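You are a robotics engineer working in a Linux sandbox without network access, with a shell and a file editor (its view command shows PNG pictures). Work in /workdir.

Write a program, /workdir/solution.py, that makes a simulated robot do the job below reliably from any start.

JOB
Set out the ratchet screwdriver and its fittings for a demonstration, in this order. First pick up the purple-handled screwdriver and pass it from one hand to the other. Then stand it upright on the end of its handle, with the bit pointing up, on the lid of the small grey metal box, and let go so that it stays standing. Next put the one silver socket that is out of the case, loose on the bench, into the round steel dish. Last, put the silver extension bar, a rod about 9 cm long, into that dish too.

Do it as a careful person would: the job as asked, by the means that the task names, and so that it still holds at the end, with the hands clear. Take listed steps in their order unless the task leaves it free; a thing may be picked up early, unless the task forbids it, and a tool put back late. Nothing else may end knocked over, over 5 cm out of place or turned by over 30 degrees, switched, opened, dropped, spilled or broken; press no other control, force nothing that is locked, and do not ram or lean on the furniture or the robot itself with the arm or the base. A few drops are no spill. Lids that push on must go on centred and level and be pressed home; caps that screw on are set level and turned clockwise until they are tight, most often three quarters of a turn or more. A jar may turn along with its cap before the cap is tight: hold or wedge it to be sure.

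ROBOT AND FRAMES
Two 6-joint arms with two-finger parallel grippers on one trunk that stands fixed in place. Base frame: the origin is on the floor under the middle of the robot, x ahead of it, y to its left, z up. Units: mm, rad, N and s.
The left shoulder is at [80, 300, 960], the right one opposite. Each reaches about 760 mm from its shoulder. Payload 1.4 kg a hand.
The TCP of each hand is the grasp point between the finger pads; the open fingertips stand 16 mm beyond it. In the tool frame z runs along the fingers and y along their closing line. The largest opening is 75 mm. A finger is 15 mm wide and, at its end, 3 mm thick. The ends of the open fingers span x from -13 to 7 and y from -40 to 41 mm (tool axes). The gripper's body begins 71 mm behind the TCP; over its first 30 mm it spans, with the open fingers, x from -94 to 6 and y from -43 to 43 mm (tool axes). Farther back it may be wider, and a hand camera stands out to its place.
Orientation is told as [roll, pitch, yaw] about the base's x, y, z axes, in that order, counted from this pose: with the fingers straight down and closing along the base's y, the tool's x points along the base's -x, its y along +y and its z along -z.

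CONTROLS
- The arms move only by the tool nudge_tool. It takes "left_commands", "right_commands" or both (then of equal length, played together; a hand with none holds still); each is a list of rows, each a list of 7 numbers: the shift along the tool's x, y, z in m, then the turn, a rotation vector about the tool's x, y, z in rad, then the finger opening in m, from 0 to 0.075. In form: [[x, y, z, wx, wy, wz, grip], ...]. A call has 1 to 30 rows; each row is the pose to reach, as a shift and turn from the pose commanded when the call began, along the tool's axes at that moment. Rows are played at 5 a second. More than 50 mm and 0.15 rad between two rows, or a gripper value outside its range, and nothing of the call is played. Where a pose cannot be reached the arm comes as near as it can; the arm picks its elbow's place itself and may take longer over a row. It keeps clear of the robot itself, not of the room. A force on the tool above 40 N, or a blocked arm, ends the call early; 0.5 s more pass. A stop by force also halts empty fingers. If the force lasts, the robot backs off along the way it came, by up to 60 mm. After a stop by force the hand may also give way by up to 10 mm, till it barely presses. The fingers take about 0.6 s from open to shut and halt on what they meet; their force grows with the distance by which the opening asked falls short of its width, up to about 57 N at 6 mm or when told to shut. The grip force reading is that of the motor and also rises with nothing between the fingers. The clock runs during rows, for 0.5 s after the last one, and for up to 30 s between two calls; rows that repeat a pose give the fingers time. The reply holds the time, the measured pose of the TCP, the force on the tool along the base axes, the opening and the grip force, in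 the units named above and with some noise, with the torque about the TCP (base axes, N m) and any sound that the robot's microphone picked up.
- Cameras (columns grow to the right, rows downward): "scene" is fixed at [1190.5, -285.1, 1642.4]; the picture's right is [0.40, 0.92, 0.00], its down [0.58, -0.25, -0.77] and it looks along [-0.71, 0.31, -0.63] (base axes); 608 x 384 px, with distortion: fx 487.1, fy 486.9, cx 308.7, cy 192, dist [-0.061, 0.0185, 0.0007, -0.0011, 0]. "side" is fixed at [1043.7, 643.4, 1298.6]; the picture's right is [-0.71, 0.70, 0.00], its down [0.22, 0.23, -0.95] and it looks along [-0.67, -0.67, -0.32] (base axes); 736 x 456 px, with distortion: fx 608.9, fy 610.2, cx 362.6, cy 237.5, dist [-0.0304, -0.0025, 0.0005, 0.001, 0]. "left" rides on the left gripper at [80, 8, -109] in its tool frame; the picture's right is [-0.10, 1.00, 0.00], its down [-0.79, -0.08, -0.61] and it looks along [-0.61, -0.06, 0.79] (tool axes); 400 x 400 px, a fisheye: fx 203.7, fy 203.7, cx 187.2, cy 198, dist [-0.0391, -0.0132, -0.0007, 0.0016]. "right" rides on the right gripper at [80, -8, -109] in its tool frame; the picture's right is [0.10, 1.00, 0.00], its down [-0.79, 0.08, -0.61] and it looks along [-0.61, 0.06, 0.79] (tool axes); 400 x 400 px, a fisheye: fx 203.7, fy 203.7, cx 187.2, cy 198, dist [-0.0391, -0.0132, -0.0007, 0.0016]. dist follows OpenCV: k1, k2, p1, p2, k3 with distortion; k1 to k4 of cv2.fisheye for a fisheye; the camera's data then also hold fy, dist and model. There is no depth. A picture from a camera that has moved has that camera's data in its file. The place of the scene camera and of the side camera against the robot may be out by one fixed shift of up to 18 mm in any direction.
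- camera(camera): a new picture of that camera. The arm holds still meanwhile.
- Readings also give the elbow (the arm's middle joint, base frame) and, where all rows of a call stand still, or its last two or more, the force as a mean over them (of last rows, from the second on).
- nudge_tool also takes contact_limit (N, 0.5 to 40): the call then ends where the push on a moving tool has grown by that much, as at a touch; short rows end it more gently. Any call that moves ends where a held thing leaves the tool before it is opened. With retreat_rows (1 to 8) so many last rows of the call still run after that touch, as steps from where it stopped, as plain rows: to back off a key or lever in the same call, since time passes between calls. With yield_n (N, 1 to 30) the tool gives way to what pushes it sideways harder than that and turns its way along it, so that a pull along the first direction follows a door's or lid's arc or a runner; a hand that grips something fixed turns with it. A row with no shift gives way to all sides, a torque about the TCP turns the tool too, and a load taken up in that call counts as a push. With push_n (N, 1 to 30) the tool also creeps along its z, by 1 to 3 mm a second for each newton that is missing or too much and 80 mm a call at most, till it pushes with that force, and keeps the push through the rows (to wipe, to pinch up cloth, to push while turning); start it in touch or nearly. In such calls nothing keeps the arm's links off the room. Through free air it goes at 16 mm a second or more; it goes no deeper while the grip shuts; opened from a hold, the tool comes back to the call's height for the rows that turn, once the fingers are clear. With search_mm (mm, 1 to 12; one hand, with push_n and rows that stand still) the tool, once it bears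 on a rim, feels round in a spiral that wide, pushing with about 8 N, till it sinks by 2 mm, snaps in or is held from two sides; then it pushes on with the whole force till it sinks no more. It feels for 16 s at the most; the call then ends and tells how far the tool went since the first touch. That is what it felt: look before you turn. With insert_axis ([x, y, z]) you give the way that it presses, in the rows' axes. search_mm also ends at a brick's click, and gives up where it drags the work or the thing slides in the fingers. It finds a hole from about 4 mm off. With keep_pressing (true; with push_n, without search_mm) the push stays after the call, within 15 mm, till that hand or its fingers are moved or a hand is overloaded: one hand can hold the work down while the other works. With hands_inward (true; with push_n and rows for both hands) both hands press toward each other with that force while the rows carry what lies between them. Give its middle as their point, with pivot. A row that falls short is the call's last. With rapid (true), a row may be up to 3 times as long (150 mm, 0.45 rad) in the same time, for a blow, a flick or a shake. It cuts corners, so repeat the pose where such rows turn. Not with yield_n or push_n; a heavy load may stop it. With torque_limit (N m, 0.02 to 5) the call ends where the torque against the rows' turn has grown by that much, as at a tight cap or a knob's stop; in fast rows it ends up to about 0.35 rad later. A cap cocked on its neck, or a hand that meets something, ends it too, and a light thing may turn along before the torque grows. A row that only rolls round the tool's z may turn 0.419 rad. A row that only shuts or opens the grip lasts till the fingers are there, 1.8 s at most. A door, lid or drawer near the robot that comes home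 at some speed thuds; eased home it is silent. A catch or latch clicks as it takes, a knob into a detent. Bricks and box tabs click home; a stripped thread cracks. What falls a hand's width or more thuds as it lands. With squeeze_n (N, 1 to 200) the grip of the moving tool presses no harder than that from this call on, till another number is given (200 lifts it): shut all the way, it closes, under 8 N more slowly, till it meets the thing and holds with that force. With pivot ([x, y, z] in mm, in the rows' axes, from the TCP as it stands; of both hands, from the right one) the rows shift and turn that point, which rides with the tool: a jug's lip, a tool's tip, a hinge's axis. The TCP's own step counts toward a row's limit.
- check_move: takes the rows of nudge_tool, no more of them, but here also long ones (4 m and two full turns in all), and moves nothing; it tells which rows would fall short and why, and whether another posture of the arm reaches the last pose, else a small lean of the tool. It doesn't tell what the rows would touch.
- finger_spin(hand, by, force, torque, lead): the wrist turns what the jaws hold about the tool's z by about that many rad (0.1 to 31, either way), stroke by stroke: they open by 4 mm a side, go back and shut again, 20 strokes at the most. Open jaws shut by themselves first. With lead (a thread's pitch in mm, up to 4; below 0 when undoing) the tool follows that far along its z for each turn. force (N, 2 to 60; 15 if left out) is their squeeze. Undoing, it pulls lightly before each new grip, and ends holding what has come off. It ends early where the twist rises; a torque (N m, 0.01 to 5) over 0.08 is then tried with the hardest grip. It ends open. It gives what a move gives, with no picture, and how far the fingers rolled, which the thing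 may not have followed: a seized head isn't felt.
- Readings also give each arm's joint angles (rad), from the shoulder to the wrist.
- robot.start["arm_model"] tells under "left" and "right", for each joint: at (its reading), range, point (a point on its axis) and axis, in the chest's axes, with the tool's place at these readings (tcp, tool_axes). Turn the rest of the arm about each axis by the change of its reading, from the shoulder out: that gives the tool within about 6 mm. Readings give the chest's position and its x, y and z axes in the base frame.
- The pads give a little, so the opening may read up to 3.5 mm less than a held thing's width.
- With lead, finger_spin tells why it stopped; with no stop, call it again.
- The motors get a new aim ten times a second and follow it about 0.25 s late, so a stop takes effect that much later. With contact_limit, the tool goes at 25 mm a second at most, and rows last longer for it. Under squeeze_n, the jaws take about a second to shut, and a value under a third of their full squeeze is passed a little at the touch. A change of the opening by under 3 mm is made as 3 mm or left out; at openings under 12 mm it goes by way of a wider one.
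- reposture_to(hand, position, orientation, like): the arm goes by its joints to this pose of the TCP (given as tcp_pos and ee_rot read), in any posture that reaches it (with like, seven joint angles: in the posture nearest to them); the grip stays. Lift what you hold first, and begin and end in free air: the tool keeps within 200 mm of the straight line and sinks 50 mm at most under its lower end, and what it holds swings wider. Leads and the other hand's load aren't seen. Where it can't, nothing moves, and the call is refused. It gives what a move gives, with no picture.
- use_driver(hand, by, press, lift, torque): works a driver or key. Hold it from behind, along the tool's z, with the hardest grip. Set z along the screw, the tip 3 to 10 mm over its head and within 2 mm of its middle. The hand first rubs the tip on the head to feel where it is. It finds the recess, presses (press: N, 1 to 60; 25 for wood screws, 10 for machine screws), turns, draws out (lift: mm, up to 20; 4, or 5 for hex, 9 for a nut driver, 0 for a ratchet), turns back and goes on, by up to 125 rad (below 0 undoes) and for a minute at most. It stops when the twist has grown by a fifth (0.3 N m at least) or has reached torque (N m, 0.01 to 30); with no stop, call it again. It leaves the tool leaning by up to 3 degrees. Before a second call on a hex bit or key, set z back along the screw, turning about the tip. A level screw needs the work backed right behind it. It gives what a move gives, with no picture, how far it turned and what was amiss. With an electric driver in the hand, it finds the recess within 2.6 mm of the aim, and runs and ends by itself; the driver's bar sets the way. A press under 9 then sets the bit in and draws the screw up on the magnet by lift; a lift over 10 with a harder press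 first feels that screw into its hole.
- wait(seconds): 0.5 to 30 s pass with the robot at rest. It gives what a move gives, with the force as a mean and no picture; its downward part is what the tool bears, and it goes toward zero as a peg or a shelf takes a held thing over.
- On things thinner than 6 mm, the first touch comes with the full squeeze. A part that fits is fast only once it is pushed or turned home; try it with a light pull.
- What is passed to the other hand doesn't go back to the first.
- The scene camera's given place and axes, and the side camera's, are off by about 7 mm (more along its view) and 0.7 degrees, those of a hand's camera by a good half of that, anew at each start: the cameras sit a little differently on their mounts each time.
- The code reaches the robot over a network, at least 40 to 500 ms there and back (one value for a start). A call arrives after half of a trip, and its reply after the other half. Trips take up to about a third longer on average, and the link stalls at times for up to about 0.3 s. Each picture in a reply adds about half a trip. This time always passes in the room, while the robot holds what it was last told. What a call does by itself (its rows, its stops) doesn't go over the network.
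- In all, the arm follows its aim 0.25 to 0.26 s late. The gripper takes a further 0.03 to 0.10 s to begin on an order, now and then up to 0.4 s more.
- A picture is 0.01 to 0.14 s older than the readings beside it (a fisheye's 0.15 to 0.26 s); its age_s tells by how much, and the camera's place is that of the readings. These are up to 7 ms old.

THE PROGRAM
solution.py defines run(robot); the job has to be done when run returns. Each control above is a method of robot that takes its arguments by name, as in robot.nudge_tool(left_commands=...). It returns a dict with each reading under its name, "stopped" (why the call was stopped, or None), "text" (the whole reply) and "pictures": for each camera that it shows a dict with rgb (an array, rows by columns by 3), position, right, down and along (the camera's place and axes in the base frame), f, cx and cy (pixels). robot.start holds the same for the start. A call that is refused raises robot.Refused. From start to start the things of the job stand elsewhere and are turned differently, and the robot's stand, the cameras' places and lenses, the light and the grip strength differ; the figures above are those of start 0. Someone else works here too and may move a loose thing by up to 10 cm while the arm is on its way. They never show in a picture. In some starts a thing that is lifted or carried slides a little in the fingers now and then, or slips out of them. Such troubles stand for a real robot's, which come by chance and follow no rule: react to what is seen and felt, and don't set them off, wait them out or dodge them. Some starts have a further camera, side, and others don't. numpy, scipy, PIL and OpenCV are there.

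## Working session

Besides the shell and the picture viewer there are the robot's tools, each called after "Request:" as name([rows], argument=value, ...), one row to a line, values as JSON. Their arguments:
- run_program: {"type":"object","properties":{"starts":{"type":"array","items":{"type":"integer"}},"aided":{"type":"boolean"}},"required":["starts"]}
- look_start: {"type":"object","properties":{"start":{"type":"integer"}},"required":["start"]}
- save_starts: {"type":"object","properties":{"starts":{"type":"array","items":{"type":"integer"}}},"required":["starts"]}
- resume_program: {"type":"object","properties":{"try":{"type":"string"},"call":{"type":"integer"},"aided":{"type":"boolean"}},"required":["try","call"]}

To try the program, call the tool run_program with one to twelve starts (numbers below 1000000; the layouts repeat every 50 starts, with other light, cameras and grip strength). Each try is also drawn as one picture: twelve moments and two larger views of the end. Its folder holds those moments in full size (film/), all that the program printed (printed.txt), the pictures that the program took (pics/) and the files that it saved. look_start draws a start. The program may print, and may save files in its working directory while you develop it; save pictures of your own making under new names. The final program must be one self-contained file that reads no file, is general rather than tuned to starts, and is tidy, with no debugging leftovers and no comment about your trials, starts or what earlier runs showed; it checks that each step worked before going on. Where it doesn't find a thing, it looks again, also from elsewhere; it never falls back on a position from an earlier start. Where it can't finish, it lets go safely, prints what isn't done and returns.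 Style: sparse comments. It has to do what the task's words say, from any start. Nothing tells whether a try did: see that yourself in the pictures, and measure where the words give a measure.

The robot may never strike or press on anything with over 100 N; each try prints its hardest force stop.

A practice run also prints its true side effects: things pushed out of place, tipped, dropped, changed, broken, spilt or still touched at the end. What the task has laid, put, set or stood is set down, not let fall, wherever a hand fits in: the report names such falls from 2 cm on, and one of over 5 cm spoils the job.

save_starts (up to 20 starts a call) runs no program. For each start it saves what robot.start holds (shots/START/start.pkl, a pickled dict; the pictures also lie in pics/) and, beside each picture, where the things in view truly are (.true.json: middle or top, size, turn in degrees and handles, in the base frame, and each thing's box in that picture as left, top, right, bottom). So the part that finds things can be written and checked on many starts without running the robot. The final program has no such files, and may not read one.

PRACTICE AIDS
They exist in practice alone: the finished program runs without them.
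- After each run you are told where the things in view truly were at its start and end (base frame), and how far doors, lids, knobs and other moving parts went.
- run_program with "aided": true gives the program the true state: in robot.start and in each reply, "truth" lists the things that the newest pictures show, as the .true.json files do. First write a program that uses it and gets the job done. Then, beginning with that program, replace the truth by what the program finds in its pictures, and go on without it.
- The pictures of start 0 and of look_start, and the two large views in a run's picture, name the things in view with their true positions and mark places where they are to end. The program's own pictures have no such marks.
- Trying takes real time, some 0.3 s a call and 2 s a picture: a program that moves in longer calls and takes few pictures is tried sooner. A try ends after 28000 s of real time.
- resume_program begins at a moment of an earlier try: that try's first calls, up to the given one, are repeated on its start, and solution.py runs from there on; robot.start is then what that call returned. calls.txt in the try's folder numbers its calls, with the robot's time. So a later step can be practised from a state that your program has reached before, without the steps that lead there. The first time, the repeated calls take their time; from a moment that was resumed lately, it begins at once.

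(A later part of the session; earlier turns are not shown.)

```bash
cd /workdir; cat src/00_head.py src/20_shapes.py src/30_view.py
```

```text
"""Pass the screwdriver between the hands, stand it on the box, and put the socket and the bar in the dish."""
import cv2
import numpy as np
from scipy.spatial.transform import Rotation

X, Y, Z = np.eye(3)
BENCH, LID, DISH_FLOOR, DISH_RIM = 900.0, 943.0, 913.0, 942.0
HANDS = ('left', 'right')


class Trouble(Exception):
    pass


# ---------------------------------------------------------------- geometry

def turn(vector):
    vector = np.asarray(vector, float)
    return Rotation.from_rotvec(vector.reshape(-1, 3)).as_matrix().reshape(vector.shape + (3,))


def about(axis, angle):
    return turn(np.asarray(angle, float)[..., None] * axis)


def pose(place, axes=np.eye(3)):
    place = np.asarray(place, float)
    T = np.zeros(np.broadcast_shapes(place.shape[:-1], axes.shape[:-2]) + (4, 4))
    T[..., :3, :3], T[..., :3, 3], T[..., 3, 3] = axes, place, 1
    return T


def apply(T, points):
    return points @ np.swapaxes(T[..., :3, :3], -1, -2) + T[..., None, :3, 3]


def shifted(T, step):
    return pose(T[..., :3, 3] + step, T[..., :3, :3])


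def twisted(T, twist):
    return pose(T[..., :3, 3] + twist[..., :3], turn(twist[..., 3:]) @ T[..., :3, :3])


def twist_to(A, B):
    return np.r_[B[:3, 3] - A[:3, 3], Rotation.from_matrix(B[:3, :3] @ A[:3, :3].T).as_rotvec()]


def unit(v):
    return v / np.maximum(np.linalg.norm(v, axis=-1, keepdims=True), 1e-9)


def skew(v):
    return np.cross(np.eye(3), v)


def aligning(a, b):
    axis = np.cross(a, b)
    return turn(unit(axis) * np.arctan2(np.linalg.norm(axis), a @ b))


def grid(*ranges):
    return [g.ravel().astype(float) for g in np.meshgrid(*ranges, indexing='ij')]


def lying(x, y, z, yaw, slope=0.0):
    """Pose of a round thing whose own z runs along the bench."""
    return pose([x, y, z], about(Z, yaw) @ about(Y, np.pi / 2 - slope))


# ---------------------------------------------------------------- shapes
# An outline is rows of: point, tangent, direction into the thing, colour expected there.

ANY, METAL, PURPLE = 0, 1, 2


def edge_rows(points, tangent, inward, colour):
    return np.hstack(np.broadcast_arrays(points, tangent, inward) + (np.full((len(points), 1), colour),))


def flanks(eye, profile, colour, step):
    """Both sides of the silhouette of a turned part, given as (height, radius) pairs."""
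    heights, radii = np.array(profile, float).T
    s = np.arange(heights[0], heights[-1] + 0.01, step)
    r = np.interp(s, heights, radii)
    slope = np.gradient(r, s)
    cos = (r + slope * (eye[2] - s)) / np.hypot(*eye[:2])
    s, r, slope, cos = (v[np.abs(cos) < 0.9] for v in (s, r, slope, cos))
    rows = []
    for side in (-1, 1):
        angle = np.arctan2(eye[1], eye[0]) + side * np.arccos(cos)
        out = np.c_[np.cos(angle), np.sin(angle), 0 * s]
        rows.append(edge_rows(out * r[:, None] + s[:, None] * Z, out * slope[:, None] + Z, -out, colour))
    return np.vstack(rows)


def ring(eye, height, radius, colour, count, arc=np.pi, facing=0.0, inward=None):
    angle = np.arctan2(eye[1], eye[0]) + facing + arc * np.linspace(-1, 1, count, endpoint=arc < np.pi)
    out = np.c_[np.cos(angle), np.sin(angle), 0 * angle]
    return edge_rows(out * radius + height * Z, np.cross(Z, out), -out if inward is None else inward, colour)


HANDLE = [(9, 14.8), (15, 15.7), (25, 16.4), (38, 16.7), (55, 16.2), (70, 14.7), (85, 13.6), (95, 14.4), (103, 16.5)]


def driver_outline(eye):
    return np.vstack([
        flanks(eye, HANDLE, PURPLE, 3), flanks(eye, [(111, 16), (119, 16)], ANY, 4),
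        flanks(eye, [(130, 3.7), (178, 3.7)], ANY, 4), flanks(eye, [(184, 5), (205, 5)], ANY, 3),
        ring(eye, 7.5, 14.5, PURPLE, 13, 1.0, inward=Z), ring(eye, 107.3, 16.8, PURPLE, 13, 1.0, inward=-Z)])


def socket_outline(eye):
    return np.vstack([flanks(eye, [(3, 8.8), (23, 8.8)], METAL, 2), ring(eye, 25, 8.8, METAL, 14, 1.4, np.pi),
                      ring(eye, 0, 8.8, METAL, 10, 1.1), ring(eye, 25, 6.9, ANY, 16)])


def bar_outline(eye):
    ends = [ring(eye, s, r, METAL, 8, 1.0, np.pi * (side * (eye[2] - s) > 0), -side * Z)
            for s, r, side in ((-44.5, 5.8, -1), (44.5, 4.0, 1))]
    return np.vstack([flanks(eye, [(-42, 6), (-4, 6)], METAL, 3), flanks(eye, [(3, 4.6), (42, 4.4)], METAL, 3)] + ends)


def dish_outline(eye):
    return np.vstack([ring(eye, 41.5, 76, METAL, 64), ring(eye, DISH_FLOOR - BENCH, 65, ANY, 14, 0.9, np.pi)])


def box_outline(eye):
    half, middle, rows = np.array([60, 40, 21.5]), 21.5 * Z, []
    for along, u, v in ((0, 1, 2), (1, 0, 2), (2, 0, 1)):
        for su, sv in ((-1, -1), (-1, 1), (1, -1), (1, 1)):
            faces = sum(s * (eye - middle)[k] > half[k] for k, s in ((u, su), (v, sv)))
            if faces == 1 or (faces == 2 and along < 2):
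                out = su * np.eye(3)[u] + sv * np.eye(3)[v]
                run = np.arange(7 - half[along], half[along] - 6, 5)[:, None] * np.eye(3)[along]
                corner = middle + out * (half - (1.2 if along == 2 else 0))
                rows.append(edge_rows(corner + run, np.eye(3)[along], -out, METAL if faces == 1 else ANY))
    return np.vstack(rows)


OUTLINES = dict(driver=driver_outline, socket=socket_outline, bar=bar_outline, dish=dish_outline, box=box_outline)


# ---------------------------------------------------------------- pictures

def sample(image, uv):
    flat = uv.reshape(-1, uv.shape[-2], 2).astype(np.float32)
    values = cv2.remap(image, flat, None, cv2.INTER_LINEAR, borderMode=cv2.BORDER_REPLICATE)
    return values.reshape(uv.shape[:-1] + image.shape[2:])


class View:
    def __init__(self, name, picture):
        self.name, self.lens = name, picture
        axes = np.array([picture['right'], picture['down'], picture['along']]).T
        self.stated = pose(picture['position'], Rotation.from_matrix(axes).as_matrix())
        self.camera = self.stated
        self.rgb = cv2.GaussianBlur(picture['rgb'].astype(np.float32), (0, 0), 0.6)
        r, g, b = np.log(self.rgb + 8).transpose(2, 0, 1)
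        self.free = np.ones(g.shape, np.float32)
        if picture['model'] == 'fisheye':
            v, u = np.indices(g.shape)
            self.free[np.hypot(u - picture['cx'], v - picture['cy']) > 207] = 0
        warm = r - b
        wood = (warm > 0.25) & (r > g) & (g > b) & (g > np.log(60)) & (self.rgb[..., 0] < 250)
        self.usable = wood.mean() > 0.04 or name in HANDS
        tan, tint = (np.median(warm[wood]), np.median((g - (r + b) / 2)[wood])) if wood.any() else (0.5, 0.0)
        metal = np.clip((tan - warm - 0.04) / 0.3, 0, 1)
        purple = np.clip((np.minimum(r, b + 0.1) - g + tint - 0.1) / 0.25, 0, 1)
        self.colours = np.dstack([0 * metal, metal * (1 - purple), purple]).astype(np.float32)

    @property
    def eye(self):
        return self.camera[:3, 3]

    def project(self, points):
        x, y, z = np.moveaxis((points - self.eye) @ self.camera[:3, :3], -1, 0)
        k = self.lens['dist']
        if self.lens['model'] == 'fisheye':
            r = np.maximum(np.hypot(x, y), 1e-9)
            t = np.minimum(np.arctan2(r, z), 1.5)
            scale = t * np.polyval([k[3], k[2], k[1], k[0], 1], t * t) / r
            u, v = x * scale, y * scale
        else:
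            x, y = (np.clip(c / np.maximum(z, 1), -1.5, 1.5) for c in (x, y))
            r2 = x * x + y * y
            scale = np.polyval([k[4], k[1], k[0], 1], r2)
            u = x * scale + 2 * k[2] * x * y + k[3] * (r2 + 2 * x * x)
            v = y * scale + 2 * k[3] * x * y + k[2] * (r2 + 2 * y * y)
        return np.stack([self.lens['cx'] + self.lens['f'] * u, self.lens['cy'] + self.lens['fy'] * v], -1)

    def shows(self, uv):
        inside = np.all((uv > 2) & (uv < np.array(self.free.shape[::-1]) - 3), -1)
        return inside & (sample(self.free, uv) > 0.9)

    def edges(self, uv, normal, colour, reach):
        """Place and weight of the edges that cross each normal, which points out of the thing."""
        steps = np.arange(-reach - 2.5, reach + 2.6, 0.5)
        line = uv[:, None] + steps[:, None] * normal[:, None]
        side = normal[:, None, ::-1] * [1, -1]
        rgb = sum(sample(self.rgb, line + k * side) for k in (-1, 0, 1)) / 3
        change = rgb[:, 2:] - rgb[:, :-2]
        mean = change.mean(-1)
        size = np.sqrt(mean ** 2 + 3 * ((change - mean[..., None]) ** 2).sum(-1))
        before, here, after = size[:, 3:-5], size[:, 4:-4], size[:, 5:-3]
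        peak = (here > before) & (here >= after)
        place = steps[5:-5] + 0.25 * (before - after) / np.minimum(before - 2 * here + after, -1e-6) * peak
        contrast = (here / (0.03 * rgb[:, 5:-5].mean(-1) + 1.5)) ** 2
        hue = sample(self.colours, line)[np.arange(len(uv)), :, colour]
        step = hue[:, 1:-9] - hue[:, 9:-1]
        match = np.choose(colour[:, None], [0.7, np.clip(0.5 + 1.5 * step, 0.15, 1), np.clip(0.1 + 2 * step, 0.05, 1)])
        return place, peak * match * contrast / (1 + contrast)

    def trace(self, outline, T):
        """Visible outline points with their normals, and how far a twist of T moves them along those."""
        rows = outline(apply(np.linalg.inv(T), self.eye[None])[0])
        points, tangent, inward = apply(T, rows[:, :3]), rows[:, 3:6] @ T[:3, :3].T, rows[:, 6:9] @ T[:3, :3].T
        uv = self.project(points)
        normal = unit(self.project(points + 0.1 * tangent) - uv)[:, ::-1] * [1, -1]
        normal *= np.where(((self.project(points + 0.1 * inward) - uv) * normal).sum(1) > 0, -1, 1)[:, None]
        slide = np.stack([((self.project(points + 0.1 * axis) - uv) * normal).sum(1) * 10 for axis in np.eye(3)], 1)
        seen = self.shows(uv)
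        jacobian = np.hstack([slide, np.cross(points - T[:3, 3], slide)])
        return uv[seen], normal[seen], rows[seen, 9].astype(int), jacobian[seen], seen.mean()

    def fit(self, outline, prior, spread, start=None, reaches=(7, 3, 2)):
        """Fit an outline to the picture's edges: its pose, the information gained, the share that matches."""
        rng = np.random.default_rng(0)
        firmness = np.linalg.inv(spread)
        T = prior if start is None else start
        for reach in reaches:
            uv, normal, colour, jacobian, share = self.trace(outline, T)
            if share < 0.35:
                return T, np.zeros((6, 6)), 0.0
            place, weight = self.edges(uv, normal, colour, reach)
            away, gain, twist = twist_to(prior, T), 25 / len(uv), np.zeros(6)
            if reach > 2:
                offsets = np.arange(-reach - 1, reach + 1.1, 0.5)
                table = (weight[:, None] * np.exp(-(place[:, None] - offsets[:, None]) ** 2 / 1.5)).max(-1)
                table[:, [0, -1]] = 0
                scatter = np.linalg.inv(firmness + jacobian.T @ jacobian / len(uv) * 12 / reach ** 2)
                for count in (2000, 600, 400, 300, 300):
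                    tries = twist + rng.standard_normal((count, 6)) @ np.linalg.cholesky(scatter).T
                    cell = np.clip(np.rint((tries @ jacobian.T - offsets[0]) * 2), 0, len(offsets) - 1).astype(int)
                    score = 3 * gain * table[np.arange(len(uv)), cell].sum(1)
                    score -= 0.5 * ((tries + away) @ firmness * (tries + away)).sum(1)
                    best = tries[np.argsort(-score)[:20]]
                    twist, scatter = best[0], 0.8 * np.cov(best.T) + 0.15 * scatter
            for width in (1.0, 0.8, 0.7, 0.7):
                moved = jacobian @ twist
                near = weight * np.exp(-0.5 * ((place - moved[:, None]) / width) ** 2)
                chosen = np.arange(len(uv)), near.argmax(1)
                weighted = jacobian * (near[chosen] * gain / 0.4 ** 2)[:, None]
                information = weighted.T @ jacobian
                twist = np.linalg.solve(information + firmness, weighted.T @ place[chosen] - firmness @ away)
            T = twisted(T, twist)
        return T, information, float(near[chosen].mean())
```

```bash
cd /workdir; cat dev/kin0.py dev/exp_common.py dev/e2.py dev/reach.py dev/logs.py dev/lib.py
```

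```text
import numpy as np
from scipy.spatial.transform import Rotation as Rot
R0=np.diag([-1.,1,-1])
def pose(p,R):
    T=np.eye(4);T[:3,:3]=R;T[:3,3]=p;return T
def read(r,h):
    return pose(r[h+'_tcp_pos'],Rot.from_euler('xyz',r[h+'_ee_rot']).as_matrix()@R0)
def Rz(a): return Rot.from_rotvec([0,0,a]).as_matrix()
def Ry(a): return Rot.from_rotvec([0,a,0]).as_matrix()
def Rx(a): return Rot.from_rotvec([a,0,0]).as_matrix()
L1,L2,L3,L4,OFF=264.,252.3,73.8,166.5,44.
def fk(h,q):
    b=np.array([60,300 if h=='left' else -300,960.])
    A=Rz(q[0])
    p1=b+A@[20,0,0]
    p2=p1+A@Ry(q[1])@[0,0,L1]
    p3=p2+A@Ry(q[1]+q[2]-0.24)@[0,0,L2]
    B=A@Ry(q[1]+q[2]+q[3])
    p4=p3+B@[0,0,L3]
    C=B@Rx(q[4])@Rz(q[5])
    return pose(p4+C@[OFF,0,L4],C)
def ik(h,T):
    b=np.array([60,300 if h=='left' else -300,960.])
    R=T[:3,:3];w=T[:3,3]-R@[OFF,0,L4]-b
    q0=np.arctan2(w[1],w[0]);M=Rz(-q0)@R
    q4=-np.arcsin(M[1,2]);s=np.arctan2(M[0,2],M[2,2])%(2*np.pi)
    q5=np.arctan2(M[1,0],M[1,1])
    r=np.hypot(w[0],w[1])-20-L3*np.sin(s);z=w[2]-L3*np.cos(s)
    c=(r*r+z*z-L1*L1-L2*L2)/(2*L1*L2)
    if abs(c)>1: return None
    e=np.arccos(c);q1=np.arctan2(r,z)-np.arctan2(L2*np.sin(e),L1+L2*np.cos(e))
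    return np.array([q0,q1,e+.24,s-q1-e-.24,q4,q5])
import pickle
class Arm:
    def __init__(s,robot):
        s.r=robot;s.last=robot.start;s.cmd={h:read(robot.start,h) for h in('left','right')};s.grip={'left':.075,'right':.075};s.n=0;s.log=[]
    def note(s,tag,r):
        s.last=r
        if 'time' in r: s.lastread=r
        if 'out of reach' in r['text'] or r['stopped']: print(r['stopped'],[l for l in r['text'].split('\n') if 'reach' in l or 'stop' in l])
        s.log.append((tag,{k:v for k,v in r.items()},{h:T.copy() for h,T in s.cmd.items()}))
    def save(s):
        pickle.dump(s.log,open('log.pkl','wb'))
    def rep(s,h,tag=''):
        T=read(s.last,h);C=s.cmd[h]
        print(tag,h,'t',s.last['time'],'pos',T[:3,3].round(1),'err',(T[:3,3]-C[:3,3]).round(1),np.degrees(Rot.from_matrix(T[:3,:3]@C[:3,:3].T).as_rotvec()).round(1),'F',s.last[h+'_wrist_force'],'w',s.last[h+'_grip_width'],s.last[h+'_grip_force'],'stop',s.last['stopped'])
    def path(s,h,Ts,grip=None,**kw):
        if grip is not None: s.grip[h]=grip
        for i in range(0,len(Ts),30):
            rows=[]
            for T in Ts[i:i+30]:
                D=np.linalg.inv(s.cmd[h])@T
                rows.append([*map(float,D[:3,3]/1000),*map(float,Rot.from_matrix(D[:3,:3]).as_rotvec()),s.grip[h]])
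            r=s.r.nudge_tool(**{h+'_commands':rows},**kw)
            s.cmd[h]=Ts[i:i+30][-1]
            s.note('move',r)
        s.rep(h)
        return r
    def line(s,h,T,step=30,turn=.1,**kw):
        A=s.cmd[h];w=Rot.from_matrix(A[:3,:3].T@T[:3,:3]).as_rotvec()
        n=int(max(1,np.ceil(np.linalg.norm(T[:3,3]-A[:3,3])/step),np.ceil(np.linalg.norm(w)/turn)))
        return s.path(h,[pose(A[:3,3]+(T[:3,3]-A[:3,3])*k/n,A[:3,:3]@Rot.from_rotvec(w*k/n).as_matrix()) for k in range(1,n+1)],**kw)
    def joints(s,h,T,**kw):
        a,b=ik(h,s.cmd[h]),ik(h,T)
        n=1
        while True:
            Ts=[fk(h,a+(b-a)*k/n) for k in range(n+1)]
            if all(np.linalg.norm(A[:3,3]-B[:3,3])<35 and Rot.from_matrix(A[:3,:3].T@B[:3,:3]).magnitude()<.12 for A,B in zip(Ts,Ts[1:])):break
            n+=1
        return s.path(h,Ts[1:],**kw)
    def cam(s,c,tag=''):
        r=s.r.camera(camera=c);s.note('cam '+c+' '+tag,r);return r
def tool(yaw,pitch,roll=0):
    return Rz(np.radians(yaw))@Ry(-np.radians(pitch))@R0@Rz(np.radians(roll))
def thing(r,name):
    t=r['truth']
    if isinstance(t,dict): t=t['things']
    return next(x for x in t if x['name']==name)
def grasp(butt,d,s,az,p):
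    p=np.radians(p);az=az-d*(az@d);az=az/np.linalg.norm(az)
    z=az*np.cos(p)+d*np.sin(p);x=-d*np.cos(p)+az*np.sin(p)
    return pose(butt+s*d,np.c_[x,np.cross(z,x),z])
def driver(r):
    c=np.array(thing(r,'ratchet screwdriver')['centre'])
    try: d=np.array(thing(r,'cross-head bit')['centre'])-c
    except StopIteration: d=np.array(thing(r,'ratchet collar')['axis'])
    d=d/np.linalg.norm(d);return c-53.5*d,d
def shift(T,v):
    T=T.copy();T[:3,3]+=v;return T
def settle(a,h,T,n=2,**kw):
    for i in range(n):
        M=read(a.lastread,h);C=a.cmd[h]
        a.line(h,pose(C[:3,3]+T[:3,3]-M[:3,3],T[:3,:3]@M[:3,:3].T@C[:3,:3]),**kw)
    print('  settled',(read(a.lastread,h)[:3,3]-T[:3,3]).round(1),np.degrees(Rot.from_matrix(read(a.lastread,h)[:3,:3]@T[:3,:3].T).as_rotvec()).round(1))
def rel(a,h):
    r=a.cam('scene');b,d=driver(r);T=read(a.lastread,h)
    print('  driver',b.round(1),d.round(3),'in',h,(T[:3,:3].T@(b-T[:3,3])).round(1),(T[:3,:3].T@d).round(3),'s',((T[:3,3]-b)@d).round(1));return b,d
def run(robot):
    a=Arm(robot);Z=np.array([0,0,1.])
    b,d=driver(robot.start)
    for h in('left','right'):
        T=a.cmd[h].copy();T[2,3]=1020;T[0,3]-=10
        r=a.line(h,T)
    G=grasp(b,d,76,-Z,15)
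    a.joints('right',shift(G,[-20,0,80]));a.cam('right')
    a.line('right',shift(G,[0,0,5]));settle(a,'right',shift(G,[0,0,2]));a.cam('right')
    a.line('right',a.cmd['right'],grip=0);a.cam('right');rel(a,'right')
    a.line('right',shift(G,[-10,0,80]));a.cam('right');rel(a,'right')
    B=Rx(-np.radians(15));d=B@Z;b=np.array([400,-10,1010.])
    ar=B@Rz(np.radians(80))@[1,0,0];al=B@Rz(np.radians(80-165))@[1,0,0]
    H=grasp(b,d,76,ar,15)
    a.joints('right',H);settle(a,'right',H);a.cam('right')
    b,d=rel(a,'right')
    G=grasp(b,d,32,al,-20)
    a.joints('left',shift(G,-al*90));a.cam('left');a.cam('right');a.cam('side')
    a.line('left',shift(G,-al*40));settle(a,'left',shift(G,-al*40));a.cam('left')
    a.line('left',G);settle(a,'left',G);a.cam('left');a.cam('right');a.cam('side');rel(a,'left')
    a.line('left',a.cmd['left'],grip=0);a.cam('left');rel(a,'left')
    a.line('right',a.cmd['right'],grip=.075);a.cam('left');rel(a,'left')
    a.line('right',shift(a.cmd['right'],-ar*90));a.cam('right');a.cam('left');b,d=rel(a,'left')
    box=np.array(thing(robot.start,'box cover plate')['centre']);box[2]=943
    def want(height,yaw):
        b,d=rel(a,'left');T=read(a.lastread,'left')
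        ax=np.cross(d,Z);R=Rot.from_rotvec(ax/np.linalg.norm(ax)*np.arccos(d@Z)).as_matrix()
        z=R@T[:3,2];R=Rz(np.radians(yaw)-np.arctan2(z[1],z[0]))@R
        return pose(box+Z*height+R@(T[:3,3]-b),R@T[:3,:3])
    T=want(50,-20);print(ik('left',T));a.joints('left',T);a.cam('left')
    T=want(20,-20);settle(a,'left',T);a.cam('left')
    V=pose([440,20,1040],tool(60,55));print(ik('right',V));a.joints('right',V);a.cam('right');a.cam('side')
    T=want(10,-20);settle(a,'left',T);a.cam('left');a.cam('right');rel(a,'left')
    for i in range(12):
        a.line('left',shift(a.cmd['left'],[0,0,-2]));b,d=rel(a,'left')
        if b[2]<943.6 : break
    a.line('left',shift(a.cmd['left'],[0,0,-2]));rel(a,'left');a.cam('left');a.cam('right')
    a.line('left',a.cmd['left'],grip=.075);rel(a,'left');a.cam('left');a.cam('right')
    z=a.cmd['left'][:3,2]
    a.line('left',shift(a.cmd['left'],-z*70));rel(a,'left');a.cam('left');a.cam('right');a.cam('side')
    robot.wait(seconds=3);rel(a,'left')
    a.save()
import numpy as np, json, glob
from scipy.spatial.transform import Rotation as Rot
L1,L2,L3,L4,OFF=264.,252.3,73.8,166.5,44.
BASE={'left':np.array([60,300,960.]),'right':np.array([60,-300,960.])}
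LO=np.array([-2.5,-1.53,.24,-1.535,-1.535,-2.059]);HI=np.array([2.5,2.05,3.05,1.535,1.535,2.059])
def rot(ax,a):
    a=np.asarray(a,float);return Rot.from_rotvec(a.reshape(-1,1)*np.eye(3)[ax]).as_matrix().reshape(a.shape+(3,3))
def ik(h,p,R):
    w=p-R@[OFF,0,L4]-BASE[h];q0=np.arctan2(w[...,1],w[...,0]);M=rot(2,-q0)@R
    s=np.arctan2(M[...,0,2],M[...,2,2])%(2*np.pi)
    r=np.hypot(w[...,0],w[...,1])-20-L3*np.sin(s);z=w[...,2]-L3*np.cos(s)
    with np.errstate(invalid='ignore'): e=np.arccos((r*r+z*z-L1*L1-L2*L2)/(2*L1*L2))
    q1=np.arctan2(r,z)-np.arctan2(L2*np.sin(e),L1+L2*np.cos(e))
    return np.stack([q0,q1,e+.24,s-q1-e-.24,-np.arcsin(M[...,1,2]),np.arctan2(M[...,1,0],M[...,1,1])],-1)
def hand(w):
    S=[]
    for sg in(-1,1):
        for z,t,xs in[(14,2,[4,-4,-11]),(6,3,[3,-6,-15]),(-4,4,[2,-10,-22]),(-16,5.5,[1,-15,-31]),(-30,7.5,[0,-20,-40]),(-45,10,[-2,-28,-54]),(-60,12,[-4,-30,-56,-82])]:
            S+=[(x,sg*(w/2+t),z,t) for x in xs]
    nf=len(S)
    S+=[(x,y,-76,14) for x in(-8,-44,-82) for y in(-30,0,30)]
    S+=[(-44,0,z,31) for z in(-105,-135,-165)]+[(-80,0,-100,16),(87,0,-116,17),(55,0,-120,8),(25,0,-120,8),(0,0,-120,8)]
    return np.array(S,float),nf
def balls(h,q,w):
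    A=rot(2,q[:,0]);p1=BASE[h]+A@[20,0,0];p2=p1+A@rot(1,q[:,1])@[0,0,L1];F=A@rot(1,q[:,1]+q[:,2]-.24);p3=p2+F@[0,0,L2]
    B=A@rot(1,q[:,1]+q[:,2]+q[:,3]);p4=p3+B@[0,0,L3];C=B@rot(0,q[:,4])@rot(2,q[:,5]);p=p4+C@[OFF,0,L4]
    S,nf=hand(w);H=p[:,None]+S[:,:3]@C.transpose(0,2,1)
    arm=[p1+(p2-p1)*t for t in(.3,.5,.7,.85,1)]+[p2+(p3-p2)*t+F@[-55*(1-t),0,0] for t in(.2,.35,.5,.65,.8,.9,1)]+[(p3+p4)/2,p4+B@[-60,0,0]]
    return np.concatenate([H,np.stack(arm,1)],1),np.r_[S[:,3],[38,38,38,42,48],[42,36,36,36,38,38,40],40,46],nf
def gaps(C,r,W):
    g={}
    g['bench']=C[...,2]-900-r
    d=np.abs(C-np.r_[W['box'],921.5])-[40,60,24];g['box']=np.linalg.norm(np.maximum(d,0),axis=-1)+np.minimum(d.max(-1),0)-r
    rho=np.linalg.norm(C[...,:2]-W['dish'],axis=-1);z=C[...,2]
    t=np.clip(((rho-66)*8+(z-913)*28)/848,-.4,1);g['dish']=np.minimum(np.hypot(rho-66-8*t,z-913-28*t)-2,np.where(rho<66,z-913,99))-r
    rho=np.linalg.norm(C[...,:2]-W['drv'],axis=-1)
    g['drv']=np.minimum(np.hypot(rho,np.maximum(0,np.maximum(z-1055,955-z)))-17,np.hypot(rho,np.maximum(0,np.maximum(z-1160,955-z)))-5)-r
    return g
def toolR(yaw,pitch,roll): return rot(2,np.radians(yaw))@rot(1,np.radians(180-np.asarray(pitch,float)))@rot(2,np.radians(roll))
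def mesh(*a): return [x.ravel().astype(float) for x in np.meshgrid(*a,indexing='ij')]
def score(h,p,R,w,W):
    q=ik(h,p,R);ok=np.all((q>LO+[0,0,.25,.06,.06,.06])&(q<HI-.06),1)
    out=np.full(len(p),-99.)
    if ok.any():
        C,r,nf=balls(h,q[ok],w);g=gaps(C,r,W)
        dist=np.linalg.norm(C-p[ok][:,None],axis=-1);need=np.minimum(2+dist*.07,15)
        g['bench'][:,:6]+=3;g['bench'][:,22:28]+=3
        out[ok]=np.min([(g['bench']-need).min(1),(g['box']-need).min(1),(g['dish']-need).min(1),(g['drv']-need-15).min(1)],0)
    return out
def layout(s):
    T={}
    for f in glob.glob(f'shots/{s}/pics/*.true.json'):
        for t in json.load(open(f))['things']: T[t['name']]=np.array(t['centre'])
    return dict(box=T['die-cast box'][:2],dish=T['steel parts dish'][:2],socket=T['thirteen millimetre socket'][:2],bar=T['extension bar'][:2])
if __name__=='__main__':
  for s in range(30):
    W=layout(s);W['drv']=W['box'];line=f'{s:2d} '
    for h in('left','right'):
        yaw,pit=mesh(range(-150,151,10),range(0,51,5));R=toolR(yaw,pit,0*yaw)
        p=np.r_[W['socket'],918]+0*R[:,0];sc=score(h,p,R,40,W);i=np.argmax(np.minimum(sc,5)-pit*.001)
        line+=f'| {h[0]} sock {sc[i]:4.0f} y{yaw[i]:4.0f} p{pit[i]:2.0f} '
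        pit,u,rl=mesh(range(0,56,3),[-35,-25,-15],[-30,-20,-10,0,10,20,30])
        R=rot(0,np.radians(rl))@toolR(0*pit,pit,0*pit);p=np.c_[W['bar'][0]+u,W['bar'][1]+0*u,906+0*u]-R@[0,0,8]
        p[:,2]=np.maximum(p[:,2],900.5-np.min([(R@[7,y,16])[:,2] for y in(-8,8)],0))
        sc=score(h,p,R,26,W);i=np.argmax(np.minimum(sc,5)-pit*.001-abs(rl)*.01)
        line+=f'bar {sc[i]:4.0f} p{pit[i]:2.0f} u{u[i]:3.0f} r{rl[i]:3.0f} '
        b=np.degrees(np.arctan2(*(W['dish']-BASE[h][:2])[::-1]))
        yaw,pit,rl,an,rr,hh=mesh(b+np.arange(-60,61,15),range(30,81,5),range(-110,111,22),b+np.arange(120,241,30),[0,25,45],[0,8,16,24,32,40])
        R=toolR(yaw,pit,rl);p=np.c_[W['dish'][0]+rr*np.cos(np.radians(an)),W['dish'][1]+rr*np.sin(np.radians(an)),926+hh]-R@[0,0,6]
        sc=score(h,p,R,28,W);i=np.argmax(np.minimum(sc,0)*10+np.minimum(sc,5)*.1-hh*.1)
        line+=f'dish D{np.linalg.norm(W["dish"]-BASE[h][:2]-[20,0]):4.0f} {sc[i]:4.0f} h{hh[i]:2.0f} y{yaw[i]-b:3.0f} p{pit[i]:2.0f} r{rl[i]:4.0f} '
    print(line,flush=True)
import pickle
def pics(run):
    L=pickle.load(open(f'runs/{run}/log.pkl','rb'));out=[];last=None
    for tag,r,c in L:
        if 'time' in r: last=r
        for n,p in r['pictures'].items(): out.append((n,p,last,{t['name']:t for t in r.get('truth',[])}))
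    return out
import glob,sys
sys.path.insert(0,'/workdir/dev')
for _f in sorted(glob.glob('/workdir/src/*.py')): exec(compile(open(_f).read(),_f,'exec'))
np.set_printoptions(precision=2,suppress=True,linewidth=170)
def draw(view,outline,T,im=None,k=2,col=(0,255,0)):
    if im is None: im=cv2.resize(view.lens['rgb'][:,:,::-1],None,fx=k,fy=k,interpolation=cv2.INTER_CUBIC)
    for u in view.trace(outline,T)[0]: cv2.circle(im,tuple(((u+.5)*k-.5).round().astype(int)),1 if k>3 else 0,col,-1)
    return im
def sheet(ims,cols,path):
    ims=list(ims)
    while len(ims)%cols: ims.append(np.zeros_like(ims[0]))
    cv2.imwrite(path,np.vstack([np.hstack(ims[i:i+cols]) for i in range(0,len(ims),cols)]))
def truepose(name,T):
    n={'box':'die-cast box','dish':'steel parts dish','socket':'thirteen millimetre socket','bar':'extension bar','driver':'ratchet screwdriver'}[name]
    if n not in T: return None
    t=T[n];c=np.array(t['centre'])
    if name=='box': return pose([*c[:2],900],about(Z,np.radians(t['yaw'])))
    if name in('dish','socket'): return pose([*c[:2],900 if name=='dish' else t['foot_top_z'][0]])
    if name=='bar': return lying(*c,np.radians(t['yaw']+90),np.radians(90-t['tilt']))
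    if 'cross-head bit' in T: d=unit(np.array(T['cross-head bit']['centre'])-c)
    elif 'ratchet collar' in T: d=unit(np.array(T['ratchet collar']['axis']))
    else: return None
    return pose(c-53.5*d,aligning(Z,d))
```

View /workdir/start0/pics/000_scene.png

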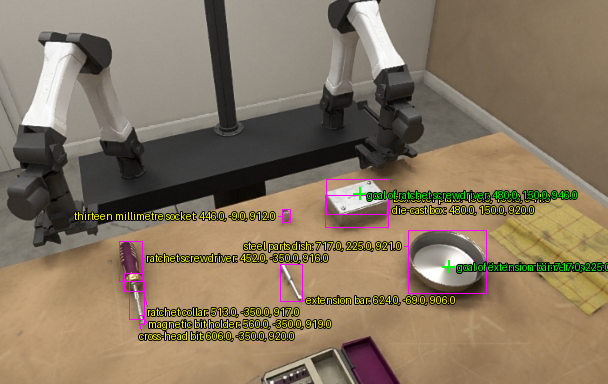

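View /workdir/start0/pics/000_side.png

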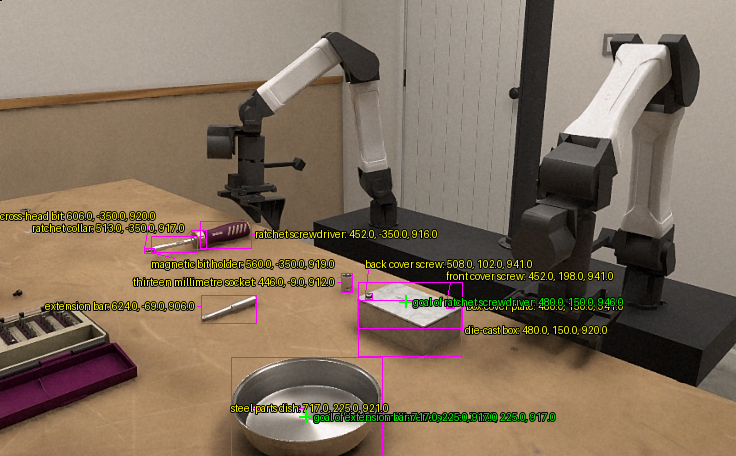

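```bash
cd /workdir; cat dev/e4.py; python3 - <<'E'
import pickle,numpy as np
D=pickle.load(open('/tmp/camfit.pkl','rb'))
print(len(D)); 
for x in D[0]: print(type(x), x if not isinstance(x,dict) else {k:v for k,v in x.items() if k not in('pictures','truth')})
E
python3 -c "
import json;print(json.dumps(json.load(open('shots/0/pics/000_scene.true.json')))[:5000])"
```

```text
def run(robot):
    a=Arm(robot);a.rep=lambda *x:None
    rng=np.random.default_rng(1)
    box=np.array(thing(robot.start,'box cover plate')['centre']);dish=np.array(thing(robot.start,'steel parts dish')['centre'])
    lo=np.array([-2.5,-1.5,.5,-1.45,-1.4,-1.9]);hi=np.array([2.5,2,3,1.45,1.4,1.9])
    for h in('left','right'):
        T=a.cmd[h].copy();T[2,3]=1020;T[0,3]-=10
        r=a.line(h,T)
    for h in('left','right'):
        home=a.cmd[h].copy();k=0
        if h=='right': a.joints(h,pose([330,-300,1080],tool(0,30)))
        else: a.joints(h,pose([330,300,1080],tool(0,30)))
        while k<(22 if h=='left' else 12):
            p=np.array([rng.uniform(380,720),box[1]+rng.uniform(-220,120),rng.uniform(1040,1110)])
            T=pose(p,tool(rng.uniform(-90,90),rng.uniform(10,60),rng.uniform(-40,40)*(k%2)))
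            q=ik(h,T)
            if q is None or np.any(q<lo) or np.any(q>hi): continue
            c=p+T[:3,:3]@[80,0,-109];v=T[:3,:3].T@((box if k%3 else dish)-c);v/=np.linalg.norm(v)
            if v@[-.3,0,.95]<.85 or v@[.79,0,.61]<.1 or c[2]<1040: continue
            qa=ik(h,a.cmd[h])
            if min(min((fk(h,qa+(q-qa)*t)@[x,0,z,1])[2] for x,z in((0,16),(100,-116))) for t in np.linspace(0,1,15))<985: continue
            a.joints(h,T);a.cam(h);k+=1
        a.joints(h,pose([330,300 if h=='left' else -300,1080],tool(0,30)))
        a.joints(h,home)
    a.cam('scene');a.cam('scene')
    a.save()
136
<class 'str'> 006_start0
<class 'str'> left
<class 'dict'> {'stopped': None, 'text': "time: 6.9\nleft_tcp_pos: [416.3, 146.6, 1068.1]\nleft_ee_rot: [-0.012, -0.74, 0.716]\nleft_wrist_force: [0.8, 0.0, 0.6]\nleft_moment: [-0.05, 0.07, -0.08]\nleft_grip_width: 74.9\nleft_grip_force: 0.0\nleft_joint angles: [0.606, 0.318, 0.0, 1.162, 1.424, 2.279, 1.229]\nleft_elbow: [143.9, 241.9, 1210.9]\nright_tcp_pos: [271.9, -445.1, 1015.5]\nright_ee_rot: [-0.007, 0.014, -0.007]\nright_wrist_force: [1.4, 0.9, -2.5]\nright_moment: [0.0, 0.01, -0.02]\nright_grip_width: 74.9\nright_grip_force: 0.0\nright_joint angles: [-0.51, 0.101, 0.0, 1.58, 1.47, 1.583, -0.503]\nright_elbow: [100.9, -323.1, 1222.9]\nleft joints allow a turn about the tool's z of: [3.491, -0.698]\nchest position: [-0.1, 0.1, 960.1]\nchest axes: [[1.0, 0.0, 0.0], [0.0, 1.0, 0.0], [0.0, 0.0, 1.0]]", 'time': 6.9, 'left_tcp_pos': [416.3, 146.6, 1068.1], 'left_ee_rot': [-0.012, -0.74, 0.716], 'left_wrist_force': [0.8, 0.0, 0.6], 'left_moment': [-0.05, 0.07, -0.08], 'left_grip_width': 74.9, 'left_grip_force': 0.0, 'left_joint angles': [0.606, 0.318, 0.0, 1.162, 1.424, 2.279, 1.229], 'left_elbow': [143.9, 241.9, 1210.9], 'right_tcp_pos':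 [271.9, -445.1, 1015.5], 'right_ee_rot': [-0.007, 0.014, -0.007], 'right_wrist_force': [1.4, 0.9, -2.5], 'right_moment': [0.0, 0.01, -0.02], 'right_grip_width': 74.9, 'right_grip_force': 0.0, 'right_joint angles': [-0.51, 0.101, 0.0, 1.58, 1.47, 1.583, -0.503], 'right_elbow': [100.9, -323.1, 1222.9], "left joints allow a turn about the tool's z of": [3.491, -0.698], 'chest position': [-0.1, 0.1, 960.1], 'chest axes': [[1.0, 0.0, 0.0], [0.0, 1.0, 0.0], [0.0, 0.0, 1.0]]}
<class 'numpy.ndarray'> [[-5.92664781e-01  1.72314668e-01  7.86801190e-01  3.10300000e+02]
 [ 8.03367735e-01  5.62821459e-02  5.92817512e-01  6.75000000e+01]
 [ 5.78682936e-02  9.83432751e-01 -1.71788490e-01  1.09350000e+03]
 [ 0.00000000e+00  0.00000000e+00  0.00000000e+00  1.00000000e+00]]
<class 'numpy.ndarray'> [[-6.39134302e-01  1.61361959e-01  7.51977169e-01  3.14704096e+02]
 [ 7.68380917e-01  9.18429873e-02  6.33368480e-01  6.07595391e+01]
 [ 3.31377490e-02  9.82612428e-01 -1.82687454e-01  1.09437730e+03]
 [ 0.00000000e+00  0.00000000e+00  0.00000000e+00  1.00000000e+00]]
<class 'float'> 0.6553159070924759
<class 'numpy.ndarray'> [[ 1.46983872e+01 -1.67340184e+00  1.35394338e+01  9.80891550e+01
   1.01920977e+02 -4.55689747e+01]
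 [-1.67340184e+00  1.46492888e+01  4.09205062e+00 -3.13642997e+02
  -1.33287373e+02  3.13621167e+02]
 [ 1.35394338e+01  4.09205062e+00  1.97908514e+01  2.33564933e+02
  -8.62157604e+02  3.51982184e+01]
 [ 9.80891550e+01 -3.13642997e+02  2.33564933e+02  5.26725249e+04
  -6.59847247e+04 -2.22875679e+04]
 [ 1.01920977e+02 -1.33287373e+02 -8.62157604e+02 -6.59847247e+04
   3.48463981e+05  2.22862261e+03]
 [-4.55689747e+01  3.13621167e+02  3.51982184e+01 -2.22875679e+04
   2.22862261e+03  9.05933252e+04]]
<class 'numpy.ndarray'> [[ 2.22044605e-16  1.00000000e+00  0.00000000e+00  4.80000000e+02]
 [-1.00000000e+00  2.22044605e-16  0.00000000e+00  1.50000000e+02]
 [ 0.00000000e+00  0.00000000e+00  1.00000000e+00  9.00000000e+02]
 [ 0.00000000e+00  0.00000000e+00  0.00000000e+00  1.00000000e+00]]
<class 'numpy.ndarray'> [[-5.87686590e-02  9.98253955e-01  5.94025208e-03  4.79397182e+02]
 [-9.97933484e-01 -5.85928444e-02 -2.63749872e-02  1.51997586e+02]
 [-2.59808790e-02 -7.47799908e-03  9.99634470e-01  9.00276216e+02]
 [ 0.00000000e+00  0.00000000e+00  0.00000000e+00  1.00000000e+00]]
{"time_s": 0.0, "things": [{"name": "ratchet screwdriver", "centre": [452.0, -350.0, 916.0], "size": [35.0, 34.0, 107.0], "yaw": -90.0, "tilt": 88, "foot_top_z": [897.0, 934.0], "box": [119, 241, 142, 281]}, {"name": "box cover plate", "centre": [480.0, 150.0, 941.0], "size": [120.0, 80.0, 3.0], "yaw": -90.0, "tilt": 0, "foot_top_z": [940.0, 943.0], "box": [326, 179, 389, 214]}, {"name": "thirteen millimetre socket", "centre": [446.0, -9.0, 912.0], "size": [18.0, 18.0, 25.0], "yaw": -175.0, "tilt": 0, "foot_top_z": [900.0, 925.0], "box": [282, 209, 290, 222]}, {"name": "steel parts dish", "centre": [717.0, 225.0, 921.0], "size": [150.0, 146.0, 42.0], "yaw": -60.0, "tilt": 0, "foot_top_z": [900.0, 942.0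], "box": [408, 230, 486, 293]}, {"name": "extension bar", "centre": [624.0, -69.0, 906.0], "size": [12.0, 12.0, 89.0], "yaw": -90.0, "tilt": 92, "foot_top_z": [897.0, 914.0], "box": [280, 264, 302, 301]}, {"name": "front cover screw", "centre": [452.0, 198.0, 941.0], "size": [10.0, 10.0, 14.0], "yaw": -90.0, "tilt": 0, "foot_top_z": [934.0, 948.0]}, {"name": "die-cast box", "centre": [480.0, 150.0, 920.0], "size": [120.0, 80.0, 40.0], "yaw": -90.0, "tilt": 0, "foot_top_z": [900.0, 940.0], "box": [325, 195, 388, 227]}, {"name": "ratchet collar", "centre": [513.0, -350.0, 917.0], "handles": [[513.0, -350.0, 917.0]], "moves": "turns", "axis": [1.0, 0.0, 0.03], "pivot": [520.0, -350.0, 918.0], "now": -0.0, "shut_open": [-24.0, 24.0], "box": [124, 273, 143, 291]}, {"name": "back cover screw", "centre": [508.0, 102.0, 941.0], "size": [10.0, 10.0, 14.0], "yaw": -90.0, "tilt": 0, "foot_top_z": [934.0, 948.0]}, {"name": "magnetic bit holder", "centre": [560.0, -350.0, 919.0], "handles": [[550.0, -350.0, 918.0]], "moves": "turns", "axis": [1.0, 0.0, 0.03], "pivot": [520.0, -350.0, 918.0], "now": -0.0, "shut_open": [0.0, 360.0], "box": [129, 281, 144, 319]}, {"name": "cross-head bit", "centre": [606.0, -350.0, 920.0], "size": [7.0, 6.0, 25.0], "yaw": -90.0, "tilt": 88, "foot_top_z": [916.0, 923.0], "box": [139, 315, 144, 324]}]}
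```

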